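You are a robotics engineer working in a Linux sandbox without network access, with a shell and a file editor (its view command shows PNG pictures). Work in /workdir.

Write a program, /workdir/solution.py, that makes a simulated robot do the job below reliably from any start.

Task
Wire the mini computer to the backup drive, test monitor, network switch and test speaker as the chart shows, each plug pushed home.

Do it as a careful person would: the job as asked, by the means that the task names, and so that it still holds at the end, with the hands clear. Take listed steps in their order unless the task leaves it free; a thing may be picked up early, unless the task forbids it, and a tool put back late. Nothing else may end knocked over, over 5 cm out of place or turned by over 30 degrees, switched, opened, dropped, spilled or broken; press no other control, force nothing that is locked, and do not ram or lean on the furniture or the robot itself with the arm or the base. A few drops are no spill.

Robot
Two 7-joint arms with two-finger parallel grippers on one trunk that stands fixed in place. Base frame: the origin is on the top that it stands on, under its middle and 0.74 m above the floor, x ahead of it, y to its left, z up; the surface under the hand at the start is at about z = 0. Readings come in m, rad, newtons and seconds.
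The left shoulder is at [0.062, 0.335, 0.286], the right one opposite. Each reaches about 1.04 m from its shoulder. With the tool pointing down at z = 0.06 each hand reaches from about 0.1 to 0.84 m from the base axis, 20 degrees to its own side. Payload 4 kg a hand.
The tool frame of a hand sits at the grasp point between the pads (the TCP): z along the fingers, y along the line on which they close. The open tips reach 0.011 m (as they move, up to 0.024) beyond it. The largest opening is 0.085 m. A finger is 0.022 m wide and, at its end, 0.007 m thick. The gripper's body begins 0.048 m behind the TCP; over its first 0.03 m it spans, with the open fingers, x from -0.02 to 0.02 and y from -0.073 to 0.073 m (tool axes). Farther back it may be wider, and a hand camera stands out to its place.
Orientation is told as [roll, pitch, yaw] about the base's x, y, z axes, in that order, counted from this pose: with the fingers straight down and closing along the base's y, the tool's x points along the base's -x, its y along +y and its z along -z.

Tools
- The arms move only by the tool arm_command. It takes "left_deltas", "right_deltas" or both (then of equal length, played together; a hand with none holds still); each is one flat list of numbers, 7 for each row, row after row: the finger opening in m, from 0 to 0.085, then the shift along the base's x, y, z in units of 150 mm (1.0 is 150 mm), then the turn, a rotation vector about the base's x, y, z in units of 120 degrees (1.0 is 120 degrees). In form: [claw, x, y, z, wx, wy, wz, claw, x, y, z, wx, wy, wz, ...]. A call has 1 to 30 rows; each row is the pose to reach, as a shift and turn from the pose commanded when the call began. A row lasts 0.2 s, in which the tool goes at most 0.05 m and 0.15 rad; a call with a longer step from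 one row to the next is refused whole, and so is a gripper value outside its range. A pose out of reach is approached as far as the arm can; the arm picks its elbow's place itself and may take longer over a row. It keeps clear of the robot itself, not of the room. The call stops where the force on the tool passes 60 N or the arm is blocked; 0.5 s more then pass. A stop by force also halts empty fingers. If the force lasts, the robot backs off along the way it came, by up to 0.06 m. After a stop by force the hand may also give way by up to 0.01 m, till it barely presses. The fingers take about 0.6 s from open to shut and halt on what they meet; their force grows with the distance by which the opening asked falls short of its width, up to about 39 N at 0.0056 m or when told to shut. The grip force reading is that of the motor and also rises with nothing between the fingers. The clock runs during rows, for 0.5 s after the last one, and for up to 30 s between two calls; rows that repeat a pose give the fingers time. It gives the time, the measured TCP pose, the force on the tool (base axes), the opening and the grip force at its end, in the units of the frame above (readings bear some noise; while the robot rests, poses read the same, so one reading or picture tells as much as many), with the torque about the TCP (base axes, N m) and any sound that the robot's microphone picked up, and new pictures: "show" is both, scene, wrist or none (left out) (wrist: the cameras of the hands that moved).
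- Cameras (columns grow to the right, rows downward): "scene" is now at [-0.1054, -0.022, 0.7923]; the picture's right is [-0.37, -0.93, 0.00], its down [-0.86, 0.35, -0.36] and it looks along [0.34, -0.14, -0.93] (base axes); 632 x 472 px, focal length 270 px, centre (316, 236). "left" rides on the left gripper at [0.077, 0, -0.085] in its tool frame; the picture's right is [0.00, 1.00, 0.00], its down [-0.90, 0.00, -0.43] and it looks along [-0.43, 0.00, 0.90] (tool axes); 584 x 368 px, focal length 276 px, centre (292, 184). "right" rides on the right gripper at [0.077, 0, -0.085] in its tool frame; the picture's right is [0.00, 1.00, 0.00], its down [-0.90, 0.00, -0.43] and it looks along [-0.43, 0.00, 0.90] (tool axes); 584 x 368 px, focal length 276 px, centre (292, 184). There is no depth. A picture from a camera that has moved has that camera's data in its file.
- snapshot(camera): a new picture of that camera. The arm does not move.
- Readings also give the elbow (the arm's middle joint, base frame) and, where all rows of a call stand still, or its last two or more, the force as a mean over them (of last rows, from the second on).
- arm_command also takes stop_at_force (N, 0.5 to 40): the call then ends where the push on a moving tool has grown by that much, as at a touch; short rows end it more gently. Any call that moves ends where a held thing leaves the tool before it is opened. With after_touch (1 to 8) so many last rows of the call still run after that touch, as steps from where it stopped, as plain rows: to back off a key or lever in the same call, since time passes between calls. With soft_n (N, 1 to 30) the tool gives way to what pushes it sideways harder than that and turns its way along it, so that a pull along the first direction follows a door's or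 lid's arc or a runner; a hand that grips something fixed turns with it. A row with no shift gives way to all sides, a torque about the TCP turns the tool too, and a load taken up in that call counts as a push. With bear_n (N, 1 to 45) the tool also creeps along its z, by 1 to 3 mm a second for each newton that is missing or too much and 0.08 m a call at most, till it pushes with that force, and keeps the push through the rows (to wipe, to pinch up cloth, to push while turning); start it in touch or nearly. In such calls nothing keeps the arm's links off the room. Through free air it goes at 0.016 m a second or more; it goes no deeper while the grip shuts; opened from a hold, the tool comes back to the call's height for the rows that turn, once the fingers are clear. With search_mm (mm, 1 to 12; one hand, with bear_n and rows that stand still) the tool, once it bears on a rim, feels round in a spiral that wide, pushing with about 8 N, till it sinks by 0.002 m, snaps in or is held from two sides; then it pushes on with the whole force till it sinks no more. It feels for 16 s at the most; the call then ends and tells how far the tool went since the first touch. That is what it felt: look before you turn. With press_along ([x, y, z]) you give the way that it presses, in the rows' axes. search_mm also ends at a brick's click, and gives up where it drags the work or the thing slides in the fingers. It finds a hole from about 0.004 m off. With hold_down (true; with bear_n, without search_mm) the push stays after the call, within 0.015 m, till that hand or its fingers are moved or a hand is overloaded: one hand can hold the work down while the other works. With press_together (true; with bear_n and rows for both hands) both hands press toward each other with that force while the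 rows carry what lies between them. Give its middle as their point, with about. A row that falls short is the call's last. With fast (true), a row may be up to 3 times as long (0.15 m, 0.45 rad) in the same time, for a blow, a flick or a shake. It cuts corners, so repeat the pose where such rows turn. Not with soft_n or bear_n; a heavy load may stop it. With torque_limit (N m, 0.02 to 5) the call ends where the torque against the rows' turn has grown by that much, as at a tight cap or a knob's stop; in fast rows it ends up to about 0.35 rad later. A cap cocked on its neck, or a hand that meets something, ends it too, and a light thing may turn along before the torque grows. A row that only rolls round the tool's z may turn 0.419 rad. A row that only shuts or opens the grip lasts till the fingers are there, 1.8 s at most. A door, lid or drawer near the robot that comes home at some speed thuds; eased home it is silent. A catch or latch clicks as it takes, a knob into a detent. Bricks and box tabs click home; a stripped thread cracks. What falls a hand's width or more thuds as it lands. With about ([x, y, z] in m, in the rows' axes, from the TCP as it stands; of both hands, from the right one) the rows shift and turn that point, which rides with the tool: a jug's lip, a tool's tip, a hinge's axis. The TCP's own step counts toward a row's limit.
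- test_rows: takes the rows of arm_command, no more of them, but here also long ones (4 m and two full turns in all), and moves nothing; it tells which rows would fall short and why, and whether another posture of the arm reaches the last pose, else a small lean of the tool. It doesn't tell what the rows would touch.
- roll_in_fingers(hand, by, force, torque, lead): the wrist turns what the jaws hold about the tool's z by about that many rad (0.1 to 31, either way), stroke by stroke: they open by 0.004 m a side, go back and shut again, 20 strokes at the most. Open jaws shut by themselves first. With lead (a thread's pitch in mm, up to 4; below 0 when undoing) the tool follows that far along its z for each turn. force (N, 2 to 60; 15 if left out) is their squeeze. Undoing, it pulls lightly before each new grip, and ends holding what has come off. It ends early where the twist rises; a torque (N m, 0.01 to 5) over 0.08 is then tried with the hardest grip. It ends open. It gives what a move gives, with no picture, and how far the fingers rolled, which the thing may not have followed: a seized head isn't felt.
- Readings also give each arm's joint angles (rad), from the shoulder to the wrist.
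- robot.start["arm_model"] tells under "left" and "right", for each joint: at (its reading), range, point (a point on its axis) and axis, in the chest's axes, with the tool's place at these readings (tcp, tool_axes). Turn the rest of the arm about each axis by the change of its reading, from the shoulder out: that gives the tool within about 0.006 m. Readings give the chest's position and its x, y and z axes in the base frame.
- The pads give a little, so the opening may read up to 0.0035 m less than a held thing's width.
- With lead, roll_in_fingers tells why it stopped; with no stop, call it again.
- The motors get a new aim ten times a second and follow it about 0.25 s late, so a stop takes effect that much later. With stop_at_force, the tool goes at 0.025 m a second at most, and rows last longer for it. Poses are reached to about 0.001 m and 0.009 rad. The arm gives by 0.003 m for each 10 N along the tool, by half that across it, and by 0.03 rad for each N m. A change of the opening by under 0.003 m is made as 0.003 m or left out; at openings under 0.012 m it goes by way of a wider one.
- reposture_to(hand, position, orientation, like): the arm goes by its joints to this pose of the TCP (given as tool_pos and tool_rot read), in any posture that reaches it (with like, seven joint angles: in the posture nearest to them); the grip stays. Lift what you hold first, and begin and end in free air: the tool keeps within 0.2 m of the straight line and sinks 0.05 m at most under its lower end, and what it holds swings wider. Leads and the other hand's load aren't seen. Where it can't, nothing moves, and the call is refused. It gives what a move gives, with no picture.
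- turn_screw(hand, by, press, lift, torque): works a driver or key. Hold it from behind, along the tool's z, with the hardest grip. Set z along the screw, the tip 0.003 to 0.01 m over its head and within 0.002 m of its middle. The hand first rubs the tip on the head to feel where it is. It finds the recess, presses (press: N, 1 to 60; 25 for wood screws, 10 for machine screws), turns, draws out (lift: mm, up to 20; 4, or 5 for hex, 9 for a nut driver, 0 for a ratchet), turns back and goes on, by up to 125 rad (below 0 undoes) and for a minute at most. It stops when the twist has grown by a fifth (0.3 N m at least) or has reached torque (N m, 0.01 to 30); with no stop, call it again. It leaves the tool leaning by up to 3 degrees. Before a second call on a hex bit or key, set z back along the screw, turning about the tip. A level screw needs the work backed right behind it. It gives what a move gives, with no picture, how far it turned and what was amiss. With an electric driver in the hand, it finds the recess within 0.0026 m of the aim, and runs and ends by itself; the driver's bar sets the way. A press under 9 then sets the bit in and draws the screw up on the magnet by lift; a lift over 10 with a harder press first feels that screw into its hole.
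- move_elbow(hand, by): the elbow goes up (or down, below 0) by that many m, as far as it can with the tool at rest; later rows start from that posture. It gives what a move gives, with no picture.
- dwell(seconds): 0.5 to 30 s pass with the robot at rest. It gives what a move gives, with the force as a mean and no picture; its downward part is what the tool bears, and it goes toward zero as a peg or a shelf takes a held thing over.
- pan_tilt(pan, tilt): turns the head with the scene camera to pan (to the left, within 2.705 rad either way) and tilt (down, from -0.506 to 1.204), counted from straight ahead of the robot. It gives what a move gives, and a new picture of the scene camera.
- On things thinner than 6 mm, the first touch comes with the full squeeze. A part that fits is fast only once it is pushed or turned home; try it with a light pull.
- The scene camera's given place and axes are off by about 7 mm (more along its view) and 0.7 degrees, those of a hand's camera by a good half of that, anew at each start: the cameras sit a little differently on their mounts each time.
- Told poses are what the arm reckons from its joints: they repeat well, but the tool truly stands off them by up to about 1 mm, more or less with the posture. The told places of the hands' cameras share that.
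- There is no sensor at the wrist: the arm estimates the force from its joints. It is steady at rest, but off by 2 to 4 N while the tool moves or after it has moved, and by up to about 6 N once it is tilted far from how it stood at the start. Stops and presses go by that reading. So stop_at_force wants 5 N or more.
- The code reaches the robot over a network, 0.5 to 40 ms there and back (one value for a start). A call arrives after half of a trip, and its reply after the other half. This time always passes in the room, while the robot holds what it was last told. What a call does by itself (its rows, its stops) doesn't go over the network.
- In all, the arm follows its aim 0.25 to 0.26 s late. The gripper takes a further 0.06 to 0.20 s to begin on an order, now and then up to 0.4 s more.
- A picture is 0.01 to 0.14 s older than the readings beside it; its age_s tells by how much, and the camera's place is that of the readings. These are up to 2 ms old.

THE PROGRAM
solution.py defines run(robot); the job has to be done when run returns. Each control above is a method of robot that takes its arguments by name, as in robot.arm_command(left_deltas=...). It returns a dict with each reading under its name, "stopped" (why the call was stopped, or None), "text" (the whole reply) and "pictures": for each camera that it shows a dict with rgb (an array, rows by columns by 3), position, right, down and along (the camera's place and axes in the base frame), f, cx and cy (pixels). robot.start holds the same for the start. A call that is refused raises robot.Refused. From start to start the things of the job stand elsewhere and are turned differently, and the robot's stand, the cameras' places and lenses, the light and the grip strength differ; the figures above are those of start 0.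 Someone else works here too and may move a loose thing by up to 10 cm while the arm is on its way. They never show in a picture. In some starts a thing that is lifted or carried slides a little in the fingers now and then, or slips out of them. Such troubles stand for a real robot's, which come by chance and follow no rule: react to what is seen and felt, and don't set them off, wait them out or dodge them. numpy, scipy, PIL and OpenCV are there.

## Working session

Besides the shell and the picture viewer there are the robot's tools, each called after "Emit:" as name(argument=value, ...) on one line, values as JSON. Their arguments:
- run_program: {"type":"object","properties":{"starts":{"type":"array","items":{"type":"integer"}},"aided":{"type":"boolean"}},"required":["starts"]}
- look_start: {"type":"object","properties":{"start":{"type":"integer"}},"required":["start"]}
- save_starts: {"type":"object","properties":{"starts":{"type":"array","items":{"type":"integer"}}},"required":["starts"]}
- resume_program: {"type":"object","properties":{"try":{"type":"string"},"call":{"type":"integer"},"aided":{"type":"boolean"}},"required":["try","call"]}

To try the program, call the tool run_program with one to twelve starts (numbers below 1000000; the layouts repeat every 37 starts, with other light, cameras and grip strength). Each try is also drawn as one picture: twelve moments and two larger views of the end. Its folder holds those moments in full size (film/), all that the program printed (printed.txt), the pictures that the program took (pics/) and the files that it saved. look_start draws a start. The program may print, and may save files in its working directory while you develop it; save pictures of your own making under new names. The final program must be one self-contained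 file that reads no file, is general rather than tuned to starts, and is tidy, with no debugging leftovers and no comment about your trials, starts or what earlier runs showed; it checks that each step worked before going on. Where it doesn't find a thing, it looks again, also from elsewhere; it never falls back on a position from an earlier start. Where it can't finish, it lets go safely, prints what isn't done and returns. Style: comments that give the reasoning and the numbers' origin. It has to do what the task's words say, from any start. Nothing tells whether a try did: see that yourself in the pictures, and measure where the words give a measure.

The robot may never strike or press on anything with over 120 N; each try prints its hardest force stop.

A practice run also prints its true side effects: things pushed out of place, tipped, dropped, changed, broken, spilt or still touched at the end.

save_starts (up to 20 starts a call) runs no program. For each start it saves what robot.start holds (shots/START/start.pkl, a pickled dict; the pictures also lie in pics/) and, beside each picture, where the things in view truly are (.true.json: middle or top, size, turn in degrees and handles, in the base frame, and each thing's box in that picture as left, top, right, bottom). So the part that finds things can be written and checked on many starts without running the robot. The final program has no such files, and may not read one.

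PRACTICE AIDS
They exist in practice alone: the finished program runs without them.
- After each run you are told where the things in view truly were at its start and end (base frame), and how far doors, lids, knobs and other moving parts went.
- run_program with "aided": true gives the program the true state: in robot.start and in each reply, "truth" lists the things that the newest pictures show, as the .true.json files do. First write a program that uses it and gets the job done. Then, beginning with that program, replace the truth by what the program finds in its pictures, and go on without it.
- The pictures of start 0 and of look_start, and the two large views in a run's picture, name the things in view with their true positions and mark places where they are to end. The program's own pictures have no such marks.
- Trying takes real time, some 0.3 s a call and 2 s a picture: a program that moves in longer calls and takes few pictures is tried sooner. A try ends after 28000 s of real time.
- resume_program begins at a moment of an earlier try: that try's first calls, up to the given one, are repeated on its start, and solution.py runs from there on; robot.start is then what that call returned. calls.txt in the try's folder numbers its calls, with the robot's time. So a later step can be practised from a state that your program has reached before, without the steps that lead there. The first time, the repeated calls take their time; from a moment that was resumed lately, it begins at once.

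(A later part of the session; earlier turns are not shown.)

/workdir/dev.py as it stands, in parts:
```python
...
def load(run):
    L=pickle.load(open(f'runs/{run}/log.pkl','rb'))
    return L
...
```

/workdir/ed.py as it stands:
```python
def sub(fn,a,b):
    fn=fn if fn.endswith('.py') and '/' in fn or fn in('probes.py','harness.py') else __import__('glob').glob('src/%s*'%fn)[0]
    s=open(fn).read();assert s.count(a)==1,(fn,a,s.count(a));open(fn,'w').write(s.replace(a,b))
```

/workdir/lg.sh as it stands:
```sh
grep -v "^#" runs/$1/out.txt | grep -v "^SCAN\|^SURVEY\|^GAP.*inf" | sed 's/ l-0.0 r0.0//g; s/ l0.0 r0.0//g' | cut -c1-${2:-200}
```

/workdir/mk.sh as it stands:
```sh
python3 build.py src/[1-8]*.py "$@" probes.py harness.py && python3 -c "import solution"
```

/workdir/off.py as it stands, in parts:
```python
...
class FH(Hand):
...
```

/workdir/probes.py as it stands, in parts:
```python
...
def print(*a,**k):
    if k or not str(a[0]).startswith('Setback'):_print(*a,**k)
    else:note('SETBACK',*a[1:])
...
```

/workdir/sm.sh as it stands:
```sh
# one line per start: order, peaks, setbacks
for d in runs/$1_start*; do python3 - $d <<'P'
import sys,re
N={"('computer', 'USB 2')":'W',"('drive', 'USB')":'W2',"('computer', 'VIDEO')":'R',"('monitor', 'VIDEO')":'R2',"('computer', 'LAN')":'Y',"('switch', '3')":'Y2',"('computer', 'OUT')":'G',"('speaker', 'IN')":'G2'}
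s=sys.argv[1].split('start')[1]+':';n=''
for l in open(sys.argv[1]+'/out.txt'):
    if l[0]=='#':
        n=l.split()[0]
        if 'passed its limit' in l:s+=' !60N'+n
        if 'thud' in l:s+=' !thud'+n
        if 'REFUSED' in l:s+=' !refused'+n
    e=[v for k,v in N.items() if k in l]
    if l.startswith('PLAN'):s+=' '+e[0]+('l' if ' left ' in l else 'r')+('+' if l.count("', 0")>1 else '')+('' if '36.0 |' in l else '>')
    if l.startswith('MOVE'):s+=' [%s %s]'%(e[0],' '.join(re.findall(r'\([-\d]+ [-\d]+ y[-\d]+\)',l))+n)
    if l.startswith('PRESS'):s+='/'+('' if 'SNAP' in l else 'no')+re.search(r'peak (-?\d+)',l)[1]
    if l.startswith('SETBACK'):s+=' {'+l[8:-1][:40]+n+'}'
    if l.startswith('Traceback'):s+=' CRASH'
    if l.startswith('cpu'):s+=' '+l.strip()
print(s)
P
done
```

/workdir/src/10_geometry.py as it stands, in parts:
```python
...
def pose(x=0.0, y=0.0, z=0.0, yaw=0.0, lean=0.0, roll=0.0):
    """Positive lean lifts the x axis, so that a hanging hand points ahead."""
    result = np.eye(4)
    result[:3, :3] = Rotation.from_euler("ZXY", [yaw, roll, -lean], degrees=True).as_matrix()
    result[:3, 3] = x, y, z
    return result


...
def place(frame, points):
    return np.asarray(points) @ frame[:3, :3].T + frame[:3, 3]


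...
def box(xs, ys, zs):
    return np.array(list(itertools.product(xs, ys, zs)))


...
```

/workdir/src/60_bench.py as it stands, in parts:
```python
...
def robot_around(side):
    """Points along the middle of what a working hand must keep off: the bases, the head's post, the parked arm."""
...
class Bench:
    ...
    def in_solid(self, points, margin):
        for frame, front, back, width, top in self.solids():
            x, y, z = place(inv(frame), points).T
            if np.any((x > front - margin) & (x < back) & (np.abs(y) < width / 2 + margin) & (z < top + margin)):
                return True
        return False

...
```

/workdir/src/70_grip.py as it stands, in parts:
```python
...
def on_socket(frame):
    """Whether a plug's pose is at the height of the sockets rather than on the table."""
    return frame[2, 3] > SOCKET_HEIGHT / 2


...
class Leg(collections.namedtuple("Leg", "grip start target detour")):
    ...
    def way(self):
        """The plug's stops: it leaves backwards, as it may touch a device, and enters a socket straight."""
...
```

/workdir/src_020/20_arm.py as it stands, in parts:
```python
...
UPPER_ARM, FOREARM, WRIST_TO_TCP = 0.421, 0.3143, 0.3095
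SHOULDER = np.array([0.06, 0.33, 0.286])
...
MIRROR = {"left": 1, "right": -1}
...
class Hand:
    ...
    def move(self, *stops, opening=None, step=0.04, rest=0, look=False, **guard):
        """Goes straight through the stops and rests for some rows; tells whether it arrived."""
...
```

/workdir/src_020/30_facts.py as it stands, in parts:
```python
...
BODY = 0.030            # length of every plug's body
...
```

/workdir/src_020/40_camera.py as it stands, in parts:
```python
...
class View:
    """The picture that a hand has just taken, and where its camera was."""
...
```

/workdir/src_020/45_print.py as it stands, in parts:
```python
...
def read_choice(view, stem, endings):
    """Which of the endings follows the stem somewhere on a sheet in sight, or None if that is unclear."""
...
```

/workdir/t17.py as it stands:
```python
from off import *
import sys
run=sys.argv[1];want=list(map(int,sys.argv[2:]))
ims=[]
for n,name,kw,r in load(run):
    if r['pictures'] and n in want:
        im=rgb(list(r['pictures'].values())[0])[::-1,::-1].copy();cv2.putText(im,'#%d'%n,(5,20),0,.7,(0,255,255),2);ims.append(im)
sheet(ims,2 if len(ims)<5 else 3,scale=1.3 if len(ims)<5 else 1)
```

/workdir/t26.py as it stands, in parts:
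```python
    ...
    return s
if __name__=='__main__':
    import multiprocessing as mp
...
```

```bash
cd /workdir && cat src/40_camera.py src/45_print.py; cat build.py; awk 'length>120 {print FILENAME":"FNR": "length}' src/*.py; python3 -m pyflakes --version; python3 -m pycodestyle --version
```

```text
# ----------------------------------------------------------------- pictures
CAMERA_PLACE = np.array([0.077, 0.0, -0.085])   # in the tool frame
CAMERA_AXIS = np.array([-0.43, 0.0, 0.903])


def blur(image, sigma):
    return cv2.GaussianBlur(image, (0, 0), sigma)


def nudge(values):
    """The small motion given by three shifts and a rotation vector."""
    result = np.eye(4)
    result[:3, :3] = Rotation.from_rotvec(values[3:]).as_matrix()
    result[:3, 3] = values[:3]
    return result


class View:
    """The picture that a hand has just taken, and where its camera was."""

    def __init__(self, hand):
        picture = hand.reply["pictures"][hand.side]
        self.tool = hand.at
        if hand.mount is None:
            self.camera = np.eye(4)
            self.camera[:3] = np.c_[picture["right"], picture["down"], picture["along"], picture["position"]]
        else:
            self.camera = self.tool @ hand.mount
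        # A pixel's middle lies half a pixel beyond its index.
        self.lens = np.array([[picture["f"], 0, picture["cx"] - 0.5],
                              [0, picture["f"], picture["cy"] - 0.5], [0, 0, 1]])
        self.rgb = np.asarray(picture["rgb"], np.float32)
        self.grey = self.rgb.mean(2)
        self.free = np.ones_like(self.grey)     # 0 where the hand hides the scene
        half = hand.opening / 2
        tip = FINGERTIP - 0.013 * (hand.opening / OPEN) ** 2.7    # the fingers shorten as they open
        pad = [(0.011, half, tip), (0.011, half + 0.008, tip), (0.011, half, tip - 0.04),
               (0.011, half + 0.013, tip - 0.02), (0.011, half + 0.013, tip - 0.04)]
        inner_link = [(0.0195, half + y, tip - 0.041) for y in (0.002, 0.013)] + [
            (0.0195, y, -0.078) for y in (0.006, 0.022)]
        outer_link = [(0.0135, half + 0.002, tip - 0.036), (0.007, half + 0.036, tip - 0.047),
                      (0.007, 0.067 + half / 6, -0.075), (0.007, 0.02, -0.078)]
        for part, side in itertools.product((pad, inner_link, outer_link), (1, -1)):
            self.hide(place(self.tool, np.r_[part, np.multiply(part, [-1, 1, 1])] * [1, side, 1]))

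    def hide(self, corners):
        """Marks what lies behind the convex solid with these corners, with a pixel to spare."""
        outline = cv2.convexHull(np.round(self.pixels(corners)).astype(np.int32))
        cv2.fillConvexPoly(self.free, outline, 0)
        cv2.polylines(self.free, [outline], True, 0, 2)

    def pixels(self, points):
        seen = place(inv(self.camera), points) @ self.lens.T
        return seen[..., :2] / np.maximum(seen[..., 2:], 0.005)

    def flatten(self, image, frame, corner, right, down, shape):
        """A plane seen square on: its first pixel and its pixel steps are given in a frame."""
        plane = (inv(self.camera) @ frame)[:3] @ np.c_[[*right, 0], [*down, 0], [*corner, 1]]
        return cv2.warpPerspective(image, self.lens @ plane, (shape[1], shape[0]),
                                   flags=cv2.INTER_LINEAR | cv2.WARP_INVERSE_MAP)


def sample(image, pixels):
    flat = pixels.astype(np.float32).reshape(-1, pixels.shape[-2], 2)
    return cv2.remap(image, flat, None, cv2.INTER_LINEAR).reshape(pixels.shape[:-1] + image.shape[2:])


def pad_edges():
    """Points on edges of the wide open pads, the edges' directions, and the way to the background."""
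    edges = [((-0.0104, 0.0426, -0.022), (-0.0104, 0.0426, 0.005), (-1, -1, 0), 16),
             ((-0.005, 0.0426, 0.011), (0.005, 0.0426, 0.011), (0, -1, 0), 12),
             ((0.0097, 0.0438, 0.0097), (0.0097, 0.049, 0.0097), (0, 0, 1), 6)]
    rows = [np.array([point, np.subtract(b, a), out]) * [1, side, 1]
            for side in (1, -1) for a, b, out, count in edges for point in np.linspace(a, b, count)]
    return np.transpose(rows, (1, 0, 2))


def fit_mount(views):
    """The camera's pose in the tool frame, from the black pads against the table, or None.

    The told place is off by up to 9 mm, more than a socket forgives. Fitted to the
    pads, the camera is right just where the plugs are held. In the mean of
    several views the pads stay sharp and what lies behind them fades.
    """
    points, along, out = pad_edges()
    told, lens = inv(views[0].tool) @ views[0].camera, views[0].lens
    shade = np.mean([view.grey for view in views], axis=0)

    def pixels(error, spots=points):
        seen = place(inv(told @ nudge(error)), spots) @ lens.T
        return seen[:, :2] / seen[:, 2:]

    error = np.zeros(6)
    normal = (pixels(error, points + 0.01 * along) - pixels(error))[:, ::-1] * [1, -1]
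    normal *= np.sign(((pixels(error, points + 0.001 * out) - pixels(error)) * normal).sum(1))[:, None]
    normal /= np.linalg.norm(normal, axis=1)[:, None]

    def rise(image, at, span):
        return sample(image, at + span * normal) - sample(image, at - span * normal)

    # First a search over the whole range of the mount, then a fit to the edges themselves.
    shifts = np.array(list(itertools.product(np.arange(-0.014, 0.0141, 0.001), repeat=3)))
    seen = (place(inv(told), points) - shifts[:, None]) @ lens.T
    error[:3] = shifts[rise(np.log(shade + 10), seen[..., :2] / seen[..., 2:], 2.0).sum(1).argmax()]
    for reach in (4, 3, 3):
        steps = np.arange(-reach, reach, 0.1)[:, None]
        slope = rise(shade, pixels(error) + steps[..., None] * normal, 0.7)
        weight = np.clip(slope - 0.6 * slope.max(0), 0, None) + 1e-9
        edge = pixels(error) + normal * ((weight * steps).sum(0) / weight.sum(0))[:, None]
        # Edges scatter by 0.2 pixel; the mount's turn is known to about 0.005 rad.
        fit = optimize.least_squares(
            lambda e: np.r_[((pixels(e) - edge) * normal).sum(1) / 0.2, e[3:] / 0.005],
            error, x_scale=0.001, loss="cauchy")
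        error = fit.x
    return told @ nudge(error) if np.mean(np.abs(fit.fun) < 2) > 0.85 else None


# ------------------------------------------------------------ reading print
# Widths of bold sans-serif letters, in type sizes; digits are 0.556 wide.
LETTER_WIDTHS = {letter: width for letters, width in [
    ("ABCDHKNRU", 0.722), ("EPSV", 0.667), ("FLT", 0.611), ("GO", 0.778), ("I ", 0.278),
    ("M", 0.833), ("W", 0.944), (":", 0.333)] for letter in letters}


@functools.lru_cache(None)
def letter_image(letter):
    """A letter drawn at a type size of 100 pixels: capitals are 69 high, with strokes of 14."""
    cell = np.zeros((100, round(100 * LETTER_WIDTHS.get(letter, 0.556))), np.uint8)
    if letter == ":":
        cell[34:48, 10:24] = cell[70:84, 10:24] = 1
    elif letter == "I":
        cell[15:84, 7:21] = 1
    elif letter == "1":
        cell[15:84, 24:38] = cell[73:84, 7:52] = 1
        cv2.line(cell, (29, 21), (10, 33), 1, 10)
    elif letter == "3":
        cv2.ellipse(cell, (27, 34), (17, 14), 0, -165, 100, 1, 12)
        cv2.ellipse(cell, (27, 63), (18, 15), 0, -100, 165, 1, 12)
    elif letter != " ":
        thin = cv2.putText(np.zeros((200, 200), np.uint8), letter, (20, 160), cv2.FONT_HERSHEY_SIMPLEX, 5, 255, 3)
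        x, y, width, height = cv2.boundingRect(thin)
        gap = 7 if letter in "ATVW" else 11
        strokes = cv2.resize(thin[y:y + height, x:x + width], (cell.shape[1] - 2 * gap, 58),
                             interpolation=cv2.INTER_AREA)
        cell[21:79, gap:-gap] = strokes > 60
        cell = cv2.dilate(cell, cv2.getStructuringElement(cv2.MORPH_ELLIPSE, (13, 11)))
    return cell.astype(np.float32)


def text_image(text):
    return np.hstack([letter_image(letter) for letter in text])


def stamp(canvas, image, column, row, scale):
    """Adds an image to the canvas, shrunk by scale and centred on a place between pixels."""
    middle = (np.array(image.shape[::-1]) - 1) / 2 + 100
    soft = blur(np.pad(image, 100), 0.45 / scale)
    canvas += cv2.warpAffine(soft, np.c_[np.eye(2) * scale, [column, row] - scale * middle], canvas.shape[::-1])


def detail(image, weight, sigma):
    """What stands out from its surroundings, going only by the weighted pixels."""
    return (image - blur(image * weight, sigma) / (blur(weight, sigma) + 1e-3)) * weight


def read_choice(view, stem, endings):
    """Which of the endings follows the stem somewhere on a sheet in sight, or None if that is unclear."""
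    # The hand's camera sees upright things upside down; doubled, the letters are 24 to 60 pixels in size.
    page = blur(cv2.resize(-view.grey[::-1, ::-1], None, fx=2, fy=2, interpolation=cv2.INTER_CUBIC), 1.5)

    def search(area, text, size):
        model = cv2.resize(text_image(text), None, fx=size / 100, fy=size / 100, interpolation=cv2.INTER_AREA)
        _, match, _, (column, row) = cv2.minMaxLoc(cv2.matchTemplate(area, blur(model, 1.7), cv2.TM_CCOEFF_NORMED))
        return match, size, column + model.shape[1], row

    match, size, right, top = max(search(page, stem + ending, size)
                                  for ending in endings for size in np.geomspace(24, 60, 30))
    # The endings alone tell more than whole lines, which are nearly alike.
    width, margin = max(text_image(ending).shape[1] for ending in endings) * size / 100, size / 4
    area = cv2.getRectSubPix(page, (int(width + 2 * margin), int(size + margin)), (right - width / 2, top + size / 2))
    (second, _), (best, ending) = sorted((search(area, ending, size)[0], ending) for ending in endings)[-2:]
    return ending if match > 0.8 and best > max(0.7, second + 0.04) else None


# -------------------------------------------------------------- the devices
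FRONT_TOP, FRONT_BOTTOM = 0.058, 0.004      # the strip of a front that bears print and sockets


@functools.lru_cache(None)
def front_image(name, grain):
    """The print and the sockets on a device's front, with pixels of that size."""
    device = DEVICES[name]
    columns = int((device.boxes[0][2] - 0.004) / grain / 2) * 2 + 1
    canvas = np.zeros((round((FRONT_TOP - FRONT_BOTTOM) / grain) + 1, columns), np.float32)

    def draw(image, left, height, pixel):
        stamp(canvas, image, columns // 2 - left / grain, (FRONT_TOP - height) / grain, pixel / grain)

    draw(device.ink * text_image(device.name), 0, NAME_HEIGHT, device.type_size / 100)
    y, x = np.abs(np.mgrid[-100:101, -100:101]) * 0.0001
    for label, socket in device.sockets.items():
        draw(device.ink * text_image(label), socket.left, LABEL_HEIGHT, socket.type_size / 100)
        # The hole is 0.3 mm wider all round than its plug, in a grey rim of 1.1 mm.
        lead = LEADS[socket.lead]
        outside = (np.hypot(x, y) - lead.tip_width / 2 if socket.lead == "green"
                   else np.maximum(x - lead.tip_width / 2, y - lead.tip_height / 2))
        hole, rim = (-1.0, -0.1) if device.ink < 0 else (-0.2, 0.4)
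        draw(np.select([outside < 0.0003, outside < 0.0014], [hole, rim]).astype(np.float32),
             socket.left, SOCKET_HEIGHT, 0.0001)
    return blur(canvas, 0.0005 / grain)


def front_match(view, name, frame):
    """How like the device's front the picture is if it stands there (1 at best), and the share in sight."""
    grain = 0.0005
    model = front_image(name, grain)
    plane = frame, (0, grain * (model.shape[1] // 2), FRONT_TOP), (0, -grain, 0), (0, 0, -grain), model.shape
    free = view.flatten(view.free, *plane)
    seen = view.flatten(view.grey, *plane)
    seen, expected = detail(seen, free, 5), detail(model, free, 5)
    # Levelling the contrast keeps a cable or a glint from outweighing the print.
    seen /= np.sqrt(blur(seen ** 2, 8) + 0.5 * (seen ** 2).sum() / (free.sum() + 1) + 1)
    expected /= np.sqrt(blur(expected ** 2, 8) + 0.01)
    match = (seen * expected).sum() / np.sqrt((seen ** 2).sum() * (expected ** 2).sum() + 1)
    return match, (free * np.abs(model)).sum() / np.abs(model).sum()


def fit_front(view, name, frame, left=0.0, trust=0.0):
    """Refines a device's pose on the table; gives the pose, the match and the share in sight.

    It is turned about a point left of its middle; trust is what a degree of turn costs.
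    """
    def moved(values):
        return frame @ pose(values[0] / 1000, left + values[1] / 1000, yaw=values[2]) @ pose(y=-left)

    values, _ = minimize(lambda v: trust * v[2] ** 2 - front_match(view, name, moved(v))[0], [1, 0.7, 1], 0.03)
    return moved(values), *front_match(view, name, moved(values))


def search_front(view, name, around, depth, width, turn, **prior):
    """Looks for a device within +- depth, width and turn of a pose; gives what fit_front gives."""
    grain = 0.001
    model = front_image(name, grain)
    model = model - blur(model, 2.5)
    model /= np.sqrt(blur(model ** 2, 4) + 0.01)
    seen = detail(view.grey, view.free, 2.5)
    seen /= np.sqrt(blur(seen ** 2, 4) + 30)
    slide = int(width / grain)
    shape = model.shape[0], model.shape[1] + 2 * slide
    found = []
    for yaw, ahead in itertools.product(np.linspace(-turn, turn, int(turn / 1.5) + 1),
                                        np.arange(-depth, depth + 1e-6, 0.002)):
        frame = around @ pose(ahead, yaw=yaw)
        strip = view.flatten(seen, frame, (0, grain * (shape[1] // 2), FRONT_TOP), (0, -grain, 0),
                             (0, 0, -grain), shape)
        scores = cv2.matchTemplate(strip, model, cv2.TM_CCORR)[0]
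        found.append((scores.max(), frame @ pose(y=grain * (slide - scores.argmax()))))
    found.sort(key=lambda item: -item[0])
    distinct = []
    for _, frame in found:
        if len(distinct) < 3 and all(distance(frame, other) > 0.006 for other in distinct):
            distinct.append(frame)
    return max((fit_front(view, name, frame, **prior) for frame in distinct), key=lambda fit: fit[1] * fit[2] ** 0.5)


import sys,glob
parts=sys.argv[1:]
open('solution.py','w').write(''.join(open(p).read() for p in parts))
src/20_arm.py:15: 123
src/60_bench.py:71: 125
src/82_plan.py:32: 121
src/84_work.py:26: 126
python3.13: No module named pyflakes
python3.13: No module named pycodestyle
```

```bash
cd /workdir && python3 - <<'E'
from ed import sub
sub('10','''import collections
import contextlib
''','''"""Wires the mini computer to the drive, the monitor, the switch and the speaker as the chart shows.

1. Each hand camera is calibrated on its own finger pads, as a socket forgives little over a millimetre.
2. The devices are found by the print on their fronts, and the chart is read.
3. A device stands loose, so it is first set against the rail behind it, which then takes the push.
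4. The plugs are found by their colours. Those that lie in another lead's way are moved aside.
5. A plug is picked up, measured in the fingers, and pushed straight in till it is heard to snap home.
6. At the end every plug is looked at once more, and any that stands out is pushed again.

A step that does not work raises a Setback; the next try begins with a fresh look.
"""
import collections
import contextlib
''')
sub('20','''    reach = np.linalg.norm(tools[..., :3, 3] - WRIST_TO_TCP * tools[..., :3, 2] - SHOULDER * [1, MIRROR[side], 1], axis=-1)
''','''    wrists = tools[..., :3, 3] - WRIST_TO_TCP * tools[..., :3, 2]
    reach = np.linalg.norm(wrists - SHOULDER * [1, MIRROR[side], 1], axis=-1)
''')
sub('60','''        # The robot's parts are about 0.05 m in radius.
        return self.in_solid(points, 0.001) or robot_around(hand.side).query(points, distance_upper_bound=0.065)[0].min() < 1
''','''        if self.in_solid(points, 0.001):
            return True
        gaps, _ = robot_around(hand.side).query(points, distance_upper_bound=0.065)     # its parts' radius is 0.05
        return gaps.min() < np.inf
''')
sub('82','''    return place(plug, box(np.arange(-BODY, lead.tip, 0.003), np.linspace(-0.5, 0.5, 6) * lead.width, [lead.height / 2]))
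''','''    across = np.linspace(-lead.width / 2, lead.width / 2, 6)
    return place(plug, box(np.arange(-BODY, lead.tip, 0.003), across, [lead.height / 2]))
''')
sub('84','''            stops = [middle @ pose(x, x * sideways, z) @ tool for x, z in ((-0.02, 0.08), (-0.02, 0), (-0.007, 0), (0.06, 0))]
''','''            stops = [middle @ pose(x, x * sideways, z) @ tool
                     for x, z in ((-0.02, 0.08), (-0.02, 0), (-0.007, 0), (0.06, 0))]
''')
sub('84','''        if not on_socket(leg.target):
            hand.move(pose(z=0.0005) @ way[-1], step=0.01, stop_at_force=8)
''','''        for _ in range(2):      # an error of the force reading may end so soft a move early
            if not on_socket(leg.target) and hand.at[2, 3] > way[-1][2, 3] + 0.006:
                hand.move(pose(z=0.0005) @ way[-1], step=0.01, stop_at_force=8)
''')
E
sh mk.sh; cp -r src src_022
```

```text
(no output)
```

Emit:
run_program(starts=[37,38,40,42,44,45,48,55], aided=true)

```text
start 37: the program ran to its end; ended at 292 s after 88 calls; force stops 0; side effects: none; picture: runs/023_start37/film.png
truly, at the start (base frame, m): white usb lead middle [0.235, 0.106, 0.003]; white plug middle [0.256, 0.016, 0.006], turned -127.0 degrees; white plug middle [0.328, 0.112, 0.006], turned -127.0 degrees; red video lead middle [0.185, 0.13, 0.003]; red plug middle [0.314, -0.01, 0.006], turned -83.0 degrees; red plug middle [0.273, 0.3, 0.006], turned -83.0 degrees; yellow network lead middle [0.201, -0.213, 0.003]; yellow plug middle [0.285, -0.155, 0.007], turned -99.0 degrees; yellow plug middle [0.264, -0.293, 0.007], turned -99.0 degrees; green audio lead middle [0.2, -0.273, 0.003]; green plug middle [0.29, -0.092, 0.006], turned -83.0 degrees; green plug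 middle [0.332, -0.426, 0.006], turned -83.0 degrees; test speaker middle [0.447, -0.402, 0.075], turned -101.0 degrees; backup drive middle [0.454, 0.125, 0.055], turned -94.0 degrees; network switch middle [0.428, -0.254, 0.031], turned -91.0 degrees; mini computer middle [0.446, -0.052, 0.032], turned -93.0 degrees
truly, at the end (base frame, m): white usb lead middle [0.235, 0.106, 0.003]; white plug middle [0.256, 0.016, 0.006], turned -127.0 degrees; white plug middle [0.328, 0.112, 0.006], turned -127.0 degrees; red video lead middle [0.185, 0.13, 0.003]; red plug middle [0.314, -0.01, 0.006], turned -83.0 degrees; red plug middle [0.273, 0.3, 0.006], turned -83.0 degrees; yellow network lead middle [0.201, -0.213, 0.003]; yellow plug middle [0.285, -0.155, 0.007], turned -99.0 degrees; yellow plug middle [0.264, -0.293, 0.007], turned -99.0 degrees; green audio lead middle [0.2, -0.273, 0.003]; green plug middle [0.29, -0.092, 0.006], turned -83.0 degrees; green plug middle [0.332, -0.426, 0.006], turned -83.0 degrees; security module middle [0.232, -0.759, 0.019], turned -90.0 degrees; flash module middle [0.28, -0.759, 0.024], turned -90.0 degrees; network card middle [0.267, -0.697, 0.04], turned -90.0 degrees; coin cell middle [0.28, -0.809, 0.014], turned -90.0 degrees
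Not done: no lead is plugged in

start 38: the program ran to its end; ended at 952 s after 467 calls; force stops 0; side effects: none; picture: runs/023_start38/film.png
truly, at the start (base frame, m): white usb lead middle [0.239, 0.162, 0.003]; white plug middle [0.299, 0.092, 0.006], turned -99.0 degrees; white plug middle [0.318, 0.21, 0.006], turned -99.0 degrees; red video lead middle [0.206, 0.121, 0.003]; red plug middle [0.338, -0.016, 0.006], turned -81.0 degrees; red plug middle [0.287, 0.293, 0.006], turned -81.0 degrees; yellow network lead middle [0.272, -0.205, 0.003]; yellow plug middle [0.357, -0.147, 0.007], turned -99.0 degrees; yellow plug middle [0.336, -0.285, 0.007], turned -99.0 degrees; green audio lead middle [0.173, -0.185, 0.003]; green plug middle [0.241, 0.005, 0.006], turned -76.0 degrees; green plug middle [0.322, -0.321, 0.006], turned -76.0 degrees; backup drive middle [0.439, 0.177, 0.055], turned -94.0 degrees; test monitor middle [0.458, 0.334, 0.101], turned -90.0 degrees; network switch middle [0.458, -0.213, 0.031], turned -90.0 degrees; test speaker middle [0.444, -0.377, 0.075], turned -98.0 degrees
truly, at the end (base frame, m): white usb lead middle [0.317, 0.118, 0.031]; white plug middle [0.388, 0.059, 0.036], turned -90.0 degrees; white plug middle [0.388, 0.177, 0.036], turned -90.0 degrees; red video lead middle [0.282, 0.176, 0.015]; red plug middle [0.388, 0.018, 0.036], turned -90.0 degrees; red plug middle [0.388, 0.335, 0.036], turned -90.0 degrees; yellow network lead middle [0.315, -0.16, 0.031]; yellow plug middle [0.39, -0.092, 0.036], turned -90.0 degrees; yellow plug middle [0.39, -0.229, 0.036], turned -91.0 degrees; green audio lead middle [0.287, -0.202, 0.014]; green plug middle [0.391, -0.022, 0.036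], turned -90.0 degrees; green plug middle [0.391, -0.38, 0.036], turned -90.0 degrees; security module middle [0.232, -0.709, 0.019], turned -90.0 degrees; coin cell middle [0.28, -0.759, 0.014], turned -90.0 degrees; flash module middle [0.28, -0.709, 0.024], turned -90.0 degrees
All plugs are home.

start 40: the program ran to its end; ended at 932 s after 457 calls; force stops 0; side effects: none; picture: runs/023_start40/film.png
truly, at the start (base frame, m): white usb lead middle [0.237, 0.156, 0.003]; white plug middle [0.265, 0.067, 0.006], turned -122.0 degrees; white plug middle [0.329, 0.169, 0.006], turned -122.0 degrees; red video lead middle [0.218, 0.199, 0.003]; red plug middle [0.329, 0.057, 0.006], turned -88.0 degrees; red plug middle [0.318, 0.369, 0.006], turned -88.0 degrees; yellow network lead middle [0.206, -0.168, 0.003]; yellow plug middle [0.25, -0.075, 0.007], turned -68.0 degrees; yellow plug middle [0.302, -0.205, 0.007], turned -68.0 degrees; green audio lead middle [0.181, -0.197, 0.003]; green plug middle [0.24, -0.004, 0.006], turned -73.0 degrees; green plug middle [0.337, -0.325, 0.006], turned -73.0 degrees; network switch middle [0.429, -0.223, 0.031], turned -90.0 degrees; backup drive middle [0.444, 0.177, 0.055], turned -94.0 degrees; test speaker middle [0.456, -0.364, 0.075], turned -92.0 degrees; mini computer middle [0.445, -0.003, 0.032], turned -89.0 degrees
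truly, at the end (base frame, m): white usb lead middle [0.317, 0.117, 0.031]; white plug middle [0.388, 0.058, 0.036], turned -90.0 degrees; white plug middle [0.388, 0.176, 0.036], turned -90.0 degrees; red video lead middle [0.285, 0.167, 0.015]; red plug middle [0.388, 0.018, 0.036], turned -90.0 degrees; red plug middle [0.388, 0.335, 0.036], turned -90.0 degrees; yellow network lead middle [0.317, -0.166, 0.031]; yellow plug middle [0.39, -0.092, 0.036], turned -90.0 degrees; yellow plug middle [0.39, -0.241, 0.036], turned -90.0 degrees; green audio lead middle [0.283, -0.195, 0.014]; green plug middle [0.391, -0.022, 0.036], turned -90.0 degrees; green plug middle [0.391, -0.367, 0.036], turned -90.0 degrees; security module middle [0.232, -0.709, 0.019], turned -90.0 degrees; coin cell middle [0.28, -0.759, 0.014], turned -90.0 degrees; flash module middle [0.28, -0.709, 0.024], turned -90.0 degrees
All plugs are home.

start 42: the program ran to its end; ended at 1258 s after 573 calls; force stops 0; side effects: none; picture: runs/023_start42/film.png
truly, at the start (base frame, m): white usb lead middle [0.235, 0.15, 0.004]; white plug middle [0.272, 0.066, 0.006], turned -116.0 degrees; white plug middle [0.327, 0.175, 0.006], turned -114.0 degrees; red video lead middle [0.238, 0.198, 0.004]; red plug middle [0.354, 0.048, 0.006], turned -87.0 degrees; red plug middle [0.336, 0.36, 0.006], turned -86.0 degrees; yellow network lead middle [0.249, -0.122, 0.004]; yellow plug middle [0.331, -0.054, 0.007], turned -95.0 degrees; yellow plug middle [0.319, -0.193, 0.007], turned -95.0 degrees; green audio lead middle [0.182, -0.234, 0.003]; green plug middle [0.26, -0.048, 0.006], turned -79.0 degrees; green plug middle [0.324, -0.378, 0.006], turned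 -79.0 degrees; test speaker middle [0.448, -0.354, 0.075], turned -83.0 degrees; backup drive middle [0.458, 0.181, 0.055], turned -90.0 degrees; network switch middle [0.449, -0.204, 0.031], turned -89.0 degrees; test monitor middle [0.458, 0.334, 0.101], turned -90.0 degrees
truly, at the end (base frame, m): white usb lead middle [0.318, 0.123, 0.028]; white plug middle [0.388, 0.061, 0.036], turned -91.0 degrees; white plug middle [0.388, 0.181, 0.036], turned -90.0 degrees; red video lead middle [0.299, 0.171, 0.023]; red plug middle [0.388, 0.021, 0.037], turned -90.0 degrees; red plug middle [0.388, 0.334, 0.036], turned -90.0 degrees; yellow network lead middle [0.313, -0.159, 0.03]; yellow plug middle [0.39, -0.089, 0.036], turned -91.0 degrees; yellow plug middle [0.39, -0.221, 0.036], turned -90.0 degrees; green audio lead middle [0.283, -0.174, 0.015]; green plug middle [0.389, -0.019, 0.036], turned -90.0 degrees; green plug middle [0.391, -0.344, 0.036], turned -90.0 degrees; security module middle [0.232, -0.709, 0.019], turned -90.0 degrees; coin cell middle [0.28, -0.759, 0.014], turned -90.0 degrees; flash module middle [0.28, -0.709, 0.024], turned -90.0 degrees
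All plugs are home.

start 44: the program ran to its end; ended at 865 s after 424 calls; force stops 0; side effects: none; picture: runs/023_start44/film.png
truly, at the start (base frame, m): white usb lead middle [0.23, 0.14, 0.003]; white plug middle [0.289, 0.068, 0.006], turned -99.0 degrees; white plug middle [0.31, 0.187, 0.006], turned -101.0 degrees; red video lead middle [0.229, 0.174, 0.003]; red plug middle [0.33, 0.01, 0.006], turned -95.0 degrees; red plug middle [0.35, 0.322, 0.006], turned -94.0 degrees; yellow network lead middle [0.208, -0.11, 0.005]; yellow plug middle [0.299, -0.06, 0.007], turned -103.0 degrees; yellow plug middle [0.263, -0.195, 0.007], turned -104.0 degrees; green audio lead middle [0.201, -0.191, 0.003]; green plug middle [0.315, -0.024, 0.006], turned -89.0 degrees; green plug middle [0.314, -0.36, 0.006], turned -90.0 degrees; backup drive middle [0.458, 0.181, 0.055], turned -90.0 degrees; test speaker middle [0.445, -0.352, 0.075], turned -94.0 degrees; test monitor middle [0.458, 0.334, 0.101], turned -90.0 degrees; network switch middle [0.44, -0.209, 0.031], turned -89.0 degrees
truly, at the end (base frame, m): white usb lead middle [0.319, 0.118, 0.032]; white plug middle [0.388, 0.055, 0.036], turned -91.0 degrees; white plug middle [0.388, 0.181, 0.036], turned -90.0 degrees; red video lead middle [0.283, 0.174, 0.015]; red plug middle [0.388, 0.014, 0.036], turned -90.0 degrees; red plug middle [0.388, 0.335, 0.036], turned -90.0 degrees; yellow network lead middle [0.314, -0.161, 0.031]; yellow plug middle [0.39, -0.096, 0.036], turned -90.0 degrees; yellow plug middle [0.39, -0.226, 0.036], turned -90.0 degrees; green audio lead middle [0.277, -0.189, 0.014]; green plug middle [0.391, -0.026, 0.036], turned -90.0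 degrees; green plug middle [0.391, -0.353, 0.036], turned -90.0 degrees; security module middle [0.232, -0.709, 0.019], turned -90.0 degrees; coin cell middle [0.28, -0.759, 0.014], turned -90.0 degrees; flash module middle [0.28, -0.709, 0.024], turned -90.0 degrees
All plugs are home.

start 45: the program ran to its end; ended at 868 s after 430 calls; force stops 0; side effects: none; picture: runs/023_start45/film.png
truly, at the start (base frame, m): white usb lead middle [0.254, 0.148, 0.003]; white plug middle [0.31, 0.074, 0.006], turned -103.0 degrees; white plug middle [0.337, 0.191, 0.006], turned -103.0 degrees; red video lead middle [0.218, 0.184, 0.003]; red plug middle [0.327, 0.028, 0.006], turned -90.0 degrees; red plug middle [0.327, 0.341, 0.006], turned -90.0 degrees; yellow network lead middle [0.239, -0.184, 0.003]; yellow plug middle [0.304, -0.104, 0.007], turned -82.0 degrees; yellow plug middle [0.322, -0.243, 0.007], turned -82.0 degrees; green audio lead middle [0.187, -0.182, 0.003]; green plug middle [0.304, -0.018, 0.006], turned -92.0 degrees; green plug middle [0.293, -0.354, 0.006], turned -92.0 degrees; backup drive middle [0.448, 0.176, 0.055], turned -89.0 degrees; network switch middle [0.458, -0.213, 0.031], turned -90.0 degrees; test speaker middle [0.458, -0.343, 0.075], turned -92.0 degrees; test monitor middle [0.439, 0.338, 0.101], turned -96.0 degrees
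truly, at the end (base frame, m): white usb lead middle [0.317, 0.117, 0.032]; white plug middle [0.388, 0.057, 0.036], turned -90.0 degrees; white plug middle [0.388, 0.176, 0.036], turned -90.0 degrees; red video lead middle [0.284, 0.179, 0.015]; red plug middle [0.388, 0.017, 0.036], turned -90.0 degrees; red plug middle [0.388, 0.341, 0.036], turned -90.0 degrees; yellow network lead middle [0.315, -0.161, 0.03]; yellow plug middle [0.39, -0.093, 0.036], turned -90.0 degrees; yellow plug middle [0.39, -0.23, 0.036], turned -90.0 degrees; green audio lead middle [0.275, -0.183, 0.014]; green plug middle [0.391, -0.023, 0.036], turned -90.0 degrees; green plug middle [0.391, -0.344, 0.036], turned -90.0 degrees; security module middle [0.232, -0.709, 0.019], turned -90.0 degrees; coin cell middle [0.28, -0.759, 0.014], turned -90.0 degrees; flash module middle [0.28, -0.709, 0.024], turned -90.0 degrees
All plugs are home.

start 48: the program ran to its end; ended at 1016 s after 459 calls; force stops 0; side effects: none; picture: runs/023_start48/film.png
truly, at the start (base frame, m): white usb lead middle [0.154, -0.041, 0.003]; white plug middle [0.241, -0.076, 0.006], turned -72.0 degrees; white plug middle [0.203, 0.038, 0.006], turned -72.0 degrees; red video lead middle [0.097, -0.007, 0.003]; red plug middle [0.234, -0.14, 0.006], turned -79.0 degrees; red plug middle [0.175, 0.167, 0.006], turned -79.0 degrees; yellow network lead middle [0.168, -0.295, 0.003]; yellow plug middle [0.264, -0.257, 0.007], turned -112.0 degrees; yellow plug middle [0.213, -0.387, 0.007], turned -111.0 degrees; green audio lead middle [0.152, -0.353, 0.003]; green plug middle [0.259, -0.181, 0.006], turned -88.0 degrees; green plug middle [0.27, -0.517, 0.006], turned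 -88.0 degrees; test speaker middle [0.39, -0.512, 0.075], turned -95.0 degrees; network switch middle [0.395, -0.369, 0.031], turned -89.0 degrees; backup drive middle [0.408, 0.031, 0.055], turned -90.0 degrees; wiring chart middle [0.615, -0.179, 0.133], turned -90.0 degrees
truly, at the end (base frame, m): white usb lead middle [0.269, -0.032, 0.032]; white plug middle [0.338, -0.095, 0.036], turned -90.0 degrees; white plug middle [0.338, 0.031, 0.036], turned -90.0 degrees; red video lead middle [0.233, 0.025, 0.014]; red plug middle [0.338, -0.136, 0.036], turned -90.0 degrees; red plug middle [0.338, 0.186, 0.036], turned -90.0 degrees; yellow network lead middle [0.266, -0.316, 0.031]; yellow plug middle [0.341, -0.246, 0.036], turned -90.0 degrees; yellow plug middle [0.341, -0.386, 0.036], turned -90.0 degrees; green audio lead middle [0.23, -0.343, 0.013]; green plug middle [0.341, -0.176, 0.036], turned -90.0 degrees; green plug middle [0.341, -0.513, 0.036], turned -90.0 degrees; network card middle [0.217, -0.797, 0.04], turned -90.0 degrees; security module middle [0.182, -0.859, 0.019], turned -90.0 degrees; flash module middle [0.23, -0.859, 0.024], turned -90.0 degrees; coin cell middle [0.23, -0.909, 0.014], turned -90.0 degrees
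All plugs are home.

start 55: the program ran to its end; ended at 900 s after 449 calls; force stops 0; side effects: none; picture: runs/023_start55/film.png
truly, at the start (base frame, m): white usb lead middle [0.231, 0.12, 0.003]; white plug middle [0.311, 0.072, 0.006], turned -81.0 degrees; white plug middle [0.291, 0.191, 0.006], turned -81.0 degrees; red video lead middle [0.18, 0.161, 0.003]; red plug middle [0.297, 0.011, 0.006], turned -87.0 degrees; red plug middle [0.279, 0.323, 0.006], turned -87.0 degrees; yellow network lead middle [0.263, -0.159, 0.003]; yellow plug middle [0.345, -0.097, 0.007], turned -96.0 degrees; yellow plug middle [0.331, -0.236, 0.007], turned -96.0 degrees; green audio lead middle [0.168, -0.2, 0.003]; green plug middle [0.27, -0.026, 0.006], turned -87.0 degrees; green plug middle [0.289, -0.362, 0.006], turned -87.0 degrees; backup drive middle [0.458, 0.18, 0.055], turned -91.0 degrees; mini computer middle [0.451, 0.004, 0.032], turned -87.0 degrees; test monitor middle [0.458, 0.334, 0.101], turned -90.0 degrees; network switch middle [0.451, -0.203, 0.031], turned -89.0 degrees
truly, at the end (base frame, m): white usb lead middle [0.317, 0.123, 0.031]; white plug middle [0.388, 0.066, 0.036], turned -89.0 degrees; white plug middle [0.388, 0.181, 0.036], turned -90.0 degrees; red video lead middle [0.279, 0.18, 0.015]; red plug middle [0.388, 0.027, 0.036], turned -90.0 degrees; red plug middle [0.388, 0.335, 0.036], turned -90.0 degrees; yellow network lead middle [0.315, -0.152, 0.03]; yellow plug middle [0.39, -0.084, 0.036], turned -90.0 degrees; yellow plug middle [0.39, -0.22, 0.036], turned -90.0 degrees; green audio lead middle [0.285, -0.19, 0.014]; green plug middle [0.391, -0.013, 0.036], turned -90.0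 degrees; green plug middle [0.391, -0.367, 0.036], turned -90.0 degrees; security module middle [0.232, -0.709, 0.019], turned -90.0 degrees; coin cell middle [0.28, -0.759, 0.014], turned -90.0 degrees; flash module middle [0.28, -0.709, 0.024], turned -90.0 degrees
All plugs are home.
```

```bash
cd /workdir; sh sm.sh 023
```

```text
37: {the chart cannot be read#57} {the chart cannot be read#87} cpu 90
38: Wr/25 W2r/23 Yr/18 [G (250 7 y14) (275 -61 y0)#222] Rr/16 R2r/29 Y2l/14 Gl/18 G2l/23 cpu 58
40: Yl/16 Gl/11 [R (341 57 y2) (349 19 y0)#148] Wl/28 W2r/27 Rr/21 R2r/17 Y2l/15 G2l/18 cpu 54
42: Yl/14 Gl/12 [R (366 48 y3) (350 21 y0)#147] Wl/20 W2l/17 [R (389 -4 y-13) (329 -9 y-21)#245] Rl> Rl+ {the left arm was stopped on its way#274} Rl+ {the left arm was stopped on its way#288} R2r/27 Y2l/17 [R (355 -48 y-39) (325 21 y0)#386] {the right arm was stopped on its way#393} [R (356 -49 y-41) (268 -27 y-44)#397] G2l/20 Rl+ {the fingers did not shut on the plug alo#512} Rl+/24 cpu 93
44: Wl/20 W2l/26 Rl/23 R2r/14 Yr/15 Y2l/12 Gl/16 G2l/13 cpu 58
45: Wl/16 W2l/17 Rl/25 R2r/24 Yr/14 Y2l/15 Gl/21 G2l+/18 cpu 53
48: Wl/25 W2l/22 Rl/23 R2r/21 Yl/15 Y2r+/13 Gl/17 G2r+/20 cpu 59
55: Wr/22 W2r/17 Rr/12 R2r/18 Yr/15 Y2l/17 Gl/21 G2l+/19 cpu 56
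```

```bash
cd /workdir; grep PIC runs/023_start37/out.txt | cut -c1-60 | sed -n 9,20p; python3 t17.py 023_start37 30 33 36 39 42 45; sh lg.sh 023_start42 170 | grep "OUT'" | cut -c1-140; cat t16.py | head -30
```

```text
#32 arm l t116 (365.5 -94.0 361.1 | y0.1 l34.8 r-0.1) F [-0.
#35 arm l t124 (434.6 11.8 321.9 | y-0.1 l34.9 r-0.1) F [-1.
#38 arm l t132 (365.8 11.4 361.3 | y-0.1 l34.9 r-0.1) F [-0.
#41 arm l t141 (435.2 -199.0 322.0 | y-0.0 l34.9 r0.0) F [ 0
#44 arm l t148 (366.0 -198.4 361.3 | y-0.1 l34.9 r-0.1) F [-
#47 arm l t157 (435.2 121.3 322.1 | y0.0 l35.0 r-0.1) F [-2.
#50 arm l t166 (365.6 121.8 361.7 | y0.0 l34.8 r-0.1) F [-0.
#54 arm r t189 (435.2 -308.4 322.0 | y-0.2 l34.9 r0.0) F [-0
#57 arm r t196 (365.2 -308.8 361.4 | y-0.0 l34.8 r0.0) F [ 0
#60 arm r t205 (435.6 -93.7 322.1 | y-0.2 l35.0 r-0.1) F [-1
#63 arm r t212 (365.6 -93.8 361.2 | y-0.1 l35.0 r-0.1) F [-0
#66 arm r t219 (435.2 10.9 322.0 | y-0.1 l35.0 r-0.1) F [-0.
CHART ['USB 2', 'USB', 'VIDEO', 'VIDEO', 'LAN', '3', 'OUT', 'IN']
PLAN ('computer', 'OUT') left ((5, 0.02, 0.001, 0.007), '(270 -47 y11)', '(400.3 -19.4 36.0 | y0.2)', 0) cpu 33
GAP ('computer', 'OUT') 1.00 true (-2.3 0.4 0.0 | y-0.1)
GAP ('computer', 'OUT') 1.25 true (-3.5 0.2 0.1 | y-0.0 l1.0 r0.0)
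from off import *
src=open('src/45_print.py').read();src=src[src.index('def read_choice'):src.index('# -------------------------------------------------------------- the devices')]
exec(src.replace("    return ending if","    print('   ',stem,ending,'%.2f %.2f %.2f'%(match,best,second),end='')\n    return ending if"))
for k in (1,3,11,14,17,19):
    for n,name,kw,r in load('012_start%d'%k):
        if r.get('tag')=='chart':
            v=View(FH(r))
            print(k,[read_choice(v,*T) for T in (('USB ','12'),('',['OUT','MIC']),('SWITCH: ','1234'))])
# digits on the switch's front, from survey pictures
ims=[]
for n,t,v,r in views('013_start17')+views('012_start3'):
    if t=='survey' and r['device']=='switch':
        out=[]
        for d,so in DEVICES['switch'].sockets.items():
            g=.0108/40
            a=v.flatten(v.grey,r['frame'],(0,so.left+20*g,LABEL_HEIGHT+25*g),(0,-g,0),(0,0,-g),(50,41));ims.append(a)
            sc=[cv2.matchTemplate(a,blur(cv2.resize(text_image(e),None,fx=.4,fy=.4,interpolation=cv2.INTER_AREA),2.5),cv2.TM_CCOEFF_NORMED).max() for e in '1234']
            out.append(np.round(sc,2))
        print(*out)
sheet(ims[:16]+[255*cv2.resize(text_image(e),None,fx=.4,fy=.4,interpolation=cv2.INTER_AREA) for e in '1234'],4,scale=3)Traceback (most recent call last):
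  File "/workdir/t17.py", line 8, in <module>
    sheet(ims,2 if len(ims)<5 else 3,scale=1.3 if len(ims)<5 else 1)
    ~~~~~^^^^^^^^^^^^^^^^^^^^^^^^^^^^^^^^^^^^^^^^^^^^^^^^^^^^^^^^^^^
  File "/workdir/dev.py", line 9, in sheet
    h=max(i.shape[0] for i in ims);w=max(i.shape[1] for i in ims)
ValueError: max() iterable argument is empty
```

View /workdir/v/a.png

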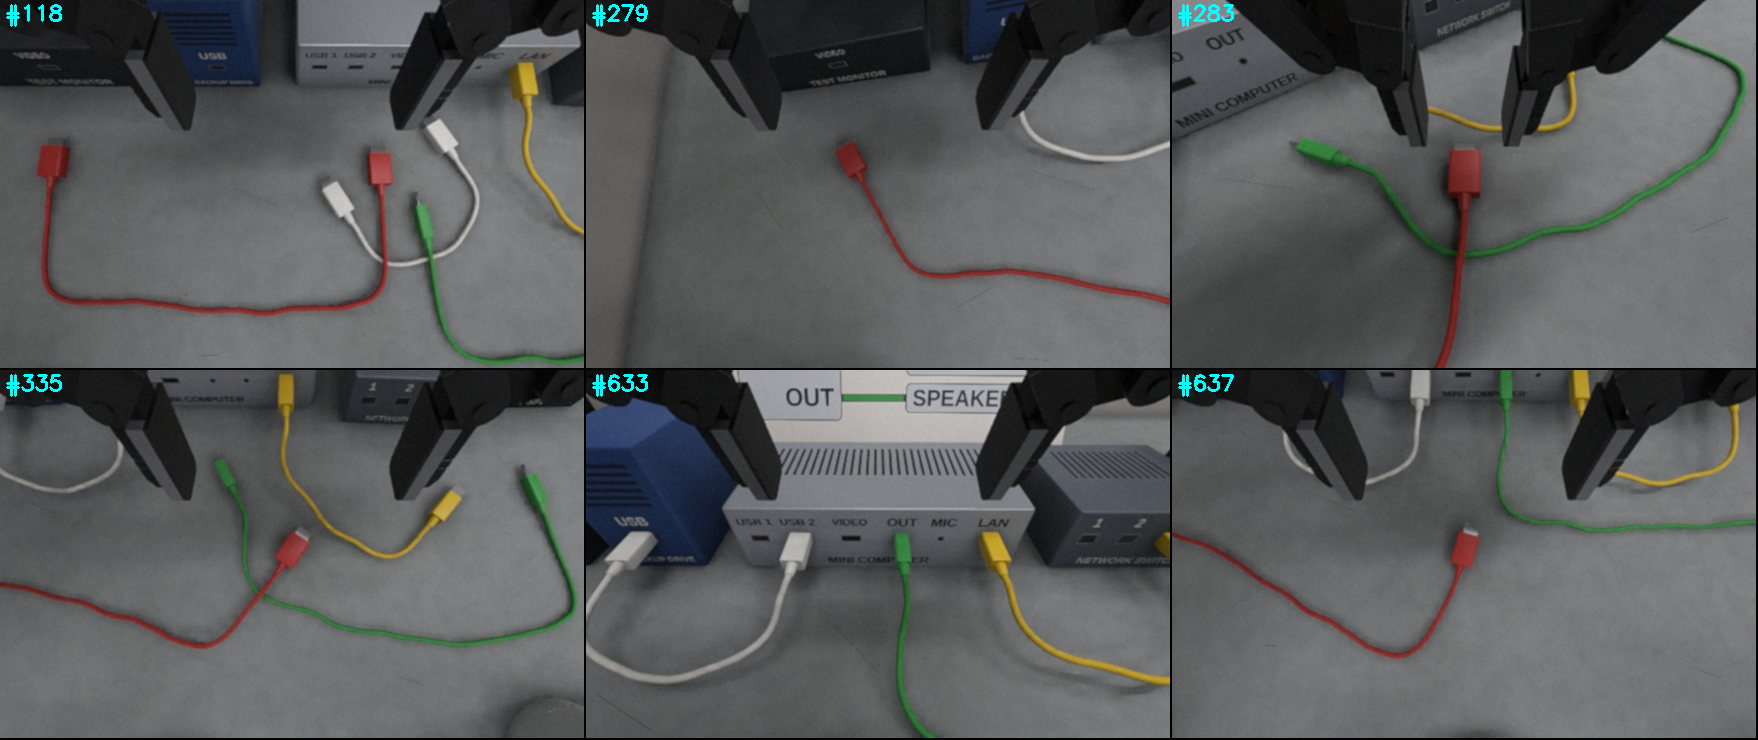

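```bash
cd /workdir; python3 t17.py 023_start37 29 32 35 38 && cat > t27.py <<'E'
from off import *
import sys
src=open('src/45_print.py').read();src=src[src.index('def read_choice'):src.index('# -------------------------------------------------------------- the devices')]
exec(src.replace("    return ending if","    print('  %s%s %.2f %.2f %.2f s%.0f'%(stem,ending,match,best,second,size),end='')\n    return ending if"))
if __name__=='__main__':
  for n,name,kw,r in load(sys.argv[1]):
    if r['pictures'] and n in map(int,sys.argv[2:]):
        v=View(FH(r));print(n,end='')
        print('',[read_choice(v,*T) for T in (('USB ','12'),('',['OUT','MIC']),('SWITCH: ','1234'))])
E
python3 t27.py 023_start37 29 32 35 38 60 63
```

```text
29  USB 2 0.89 0.93 0.64 s42  OUT 0.90 0.90 0.39 s44  SWITCH: 3 0.73 0.93 0.65 s37 ['2', 'OUT', None]
32  USB 2 0.88 0.91 0.64 s35  OUT 0.91 0.92 0.40 s35  SWITCH: 3 0.74 0.92 0.72 s31 ['2', 'OUT', None]
35  USB 2 0.86 0.91 0.60 s41  OUT 0.89 0.89 0.37 s42  SWITCH: 3 0.70 0.91 0.62 s36 ['2', 'OUT', None]
38  USB 2 0.86 0.90 0.63 s34  OUT 0.90 0.90 0.37 s35  SWITCH: 3 0.74 0.87 0.62 s31 ['2', 'OUT', None]
60  USB 2 0.89 0.93 0.64 s42  OUT 0.90 0.91 0.40 s44  SWITCH: 3 0.73 0.88 0.60 s37 ['2', 'OUT', None]
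63  USB 2 0.89 0.94 0.68 s35  OUT 0.92 0.91 0.37 s35  SWITCH: 3 0.76 0.89 0.64 s32 ['2', 'OUT', None]
```

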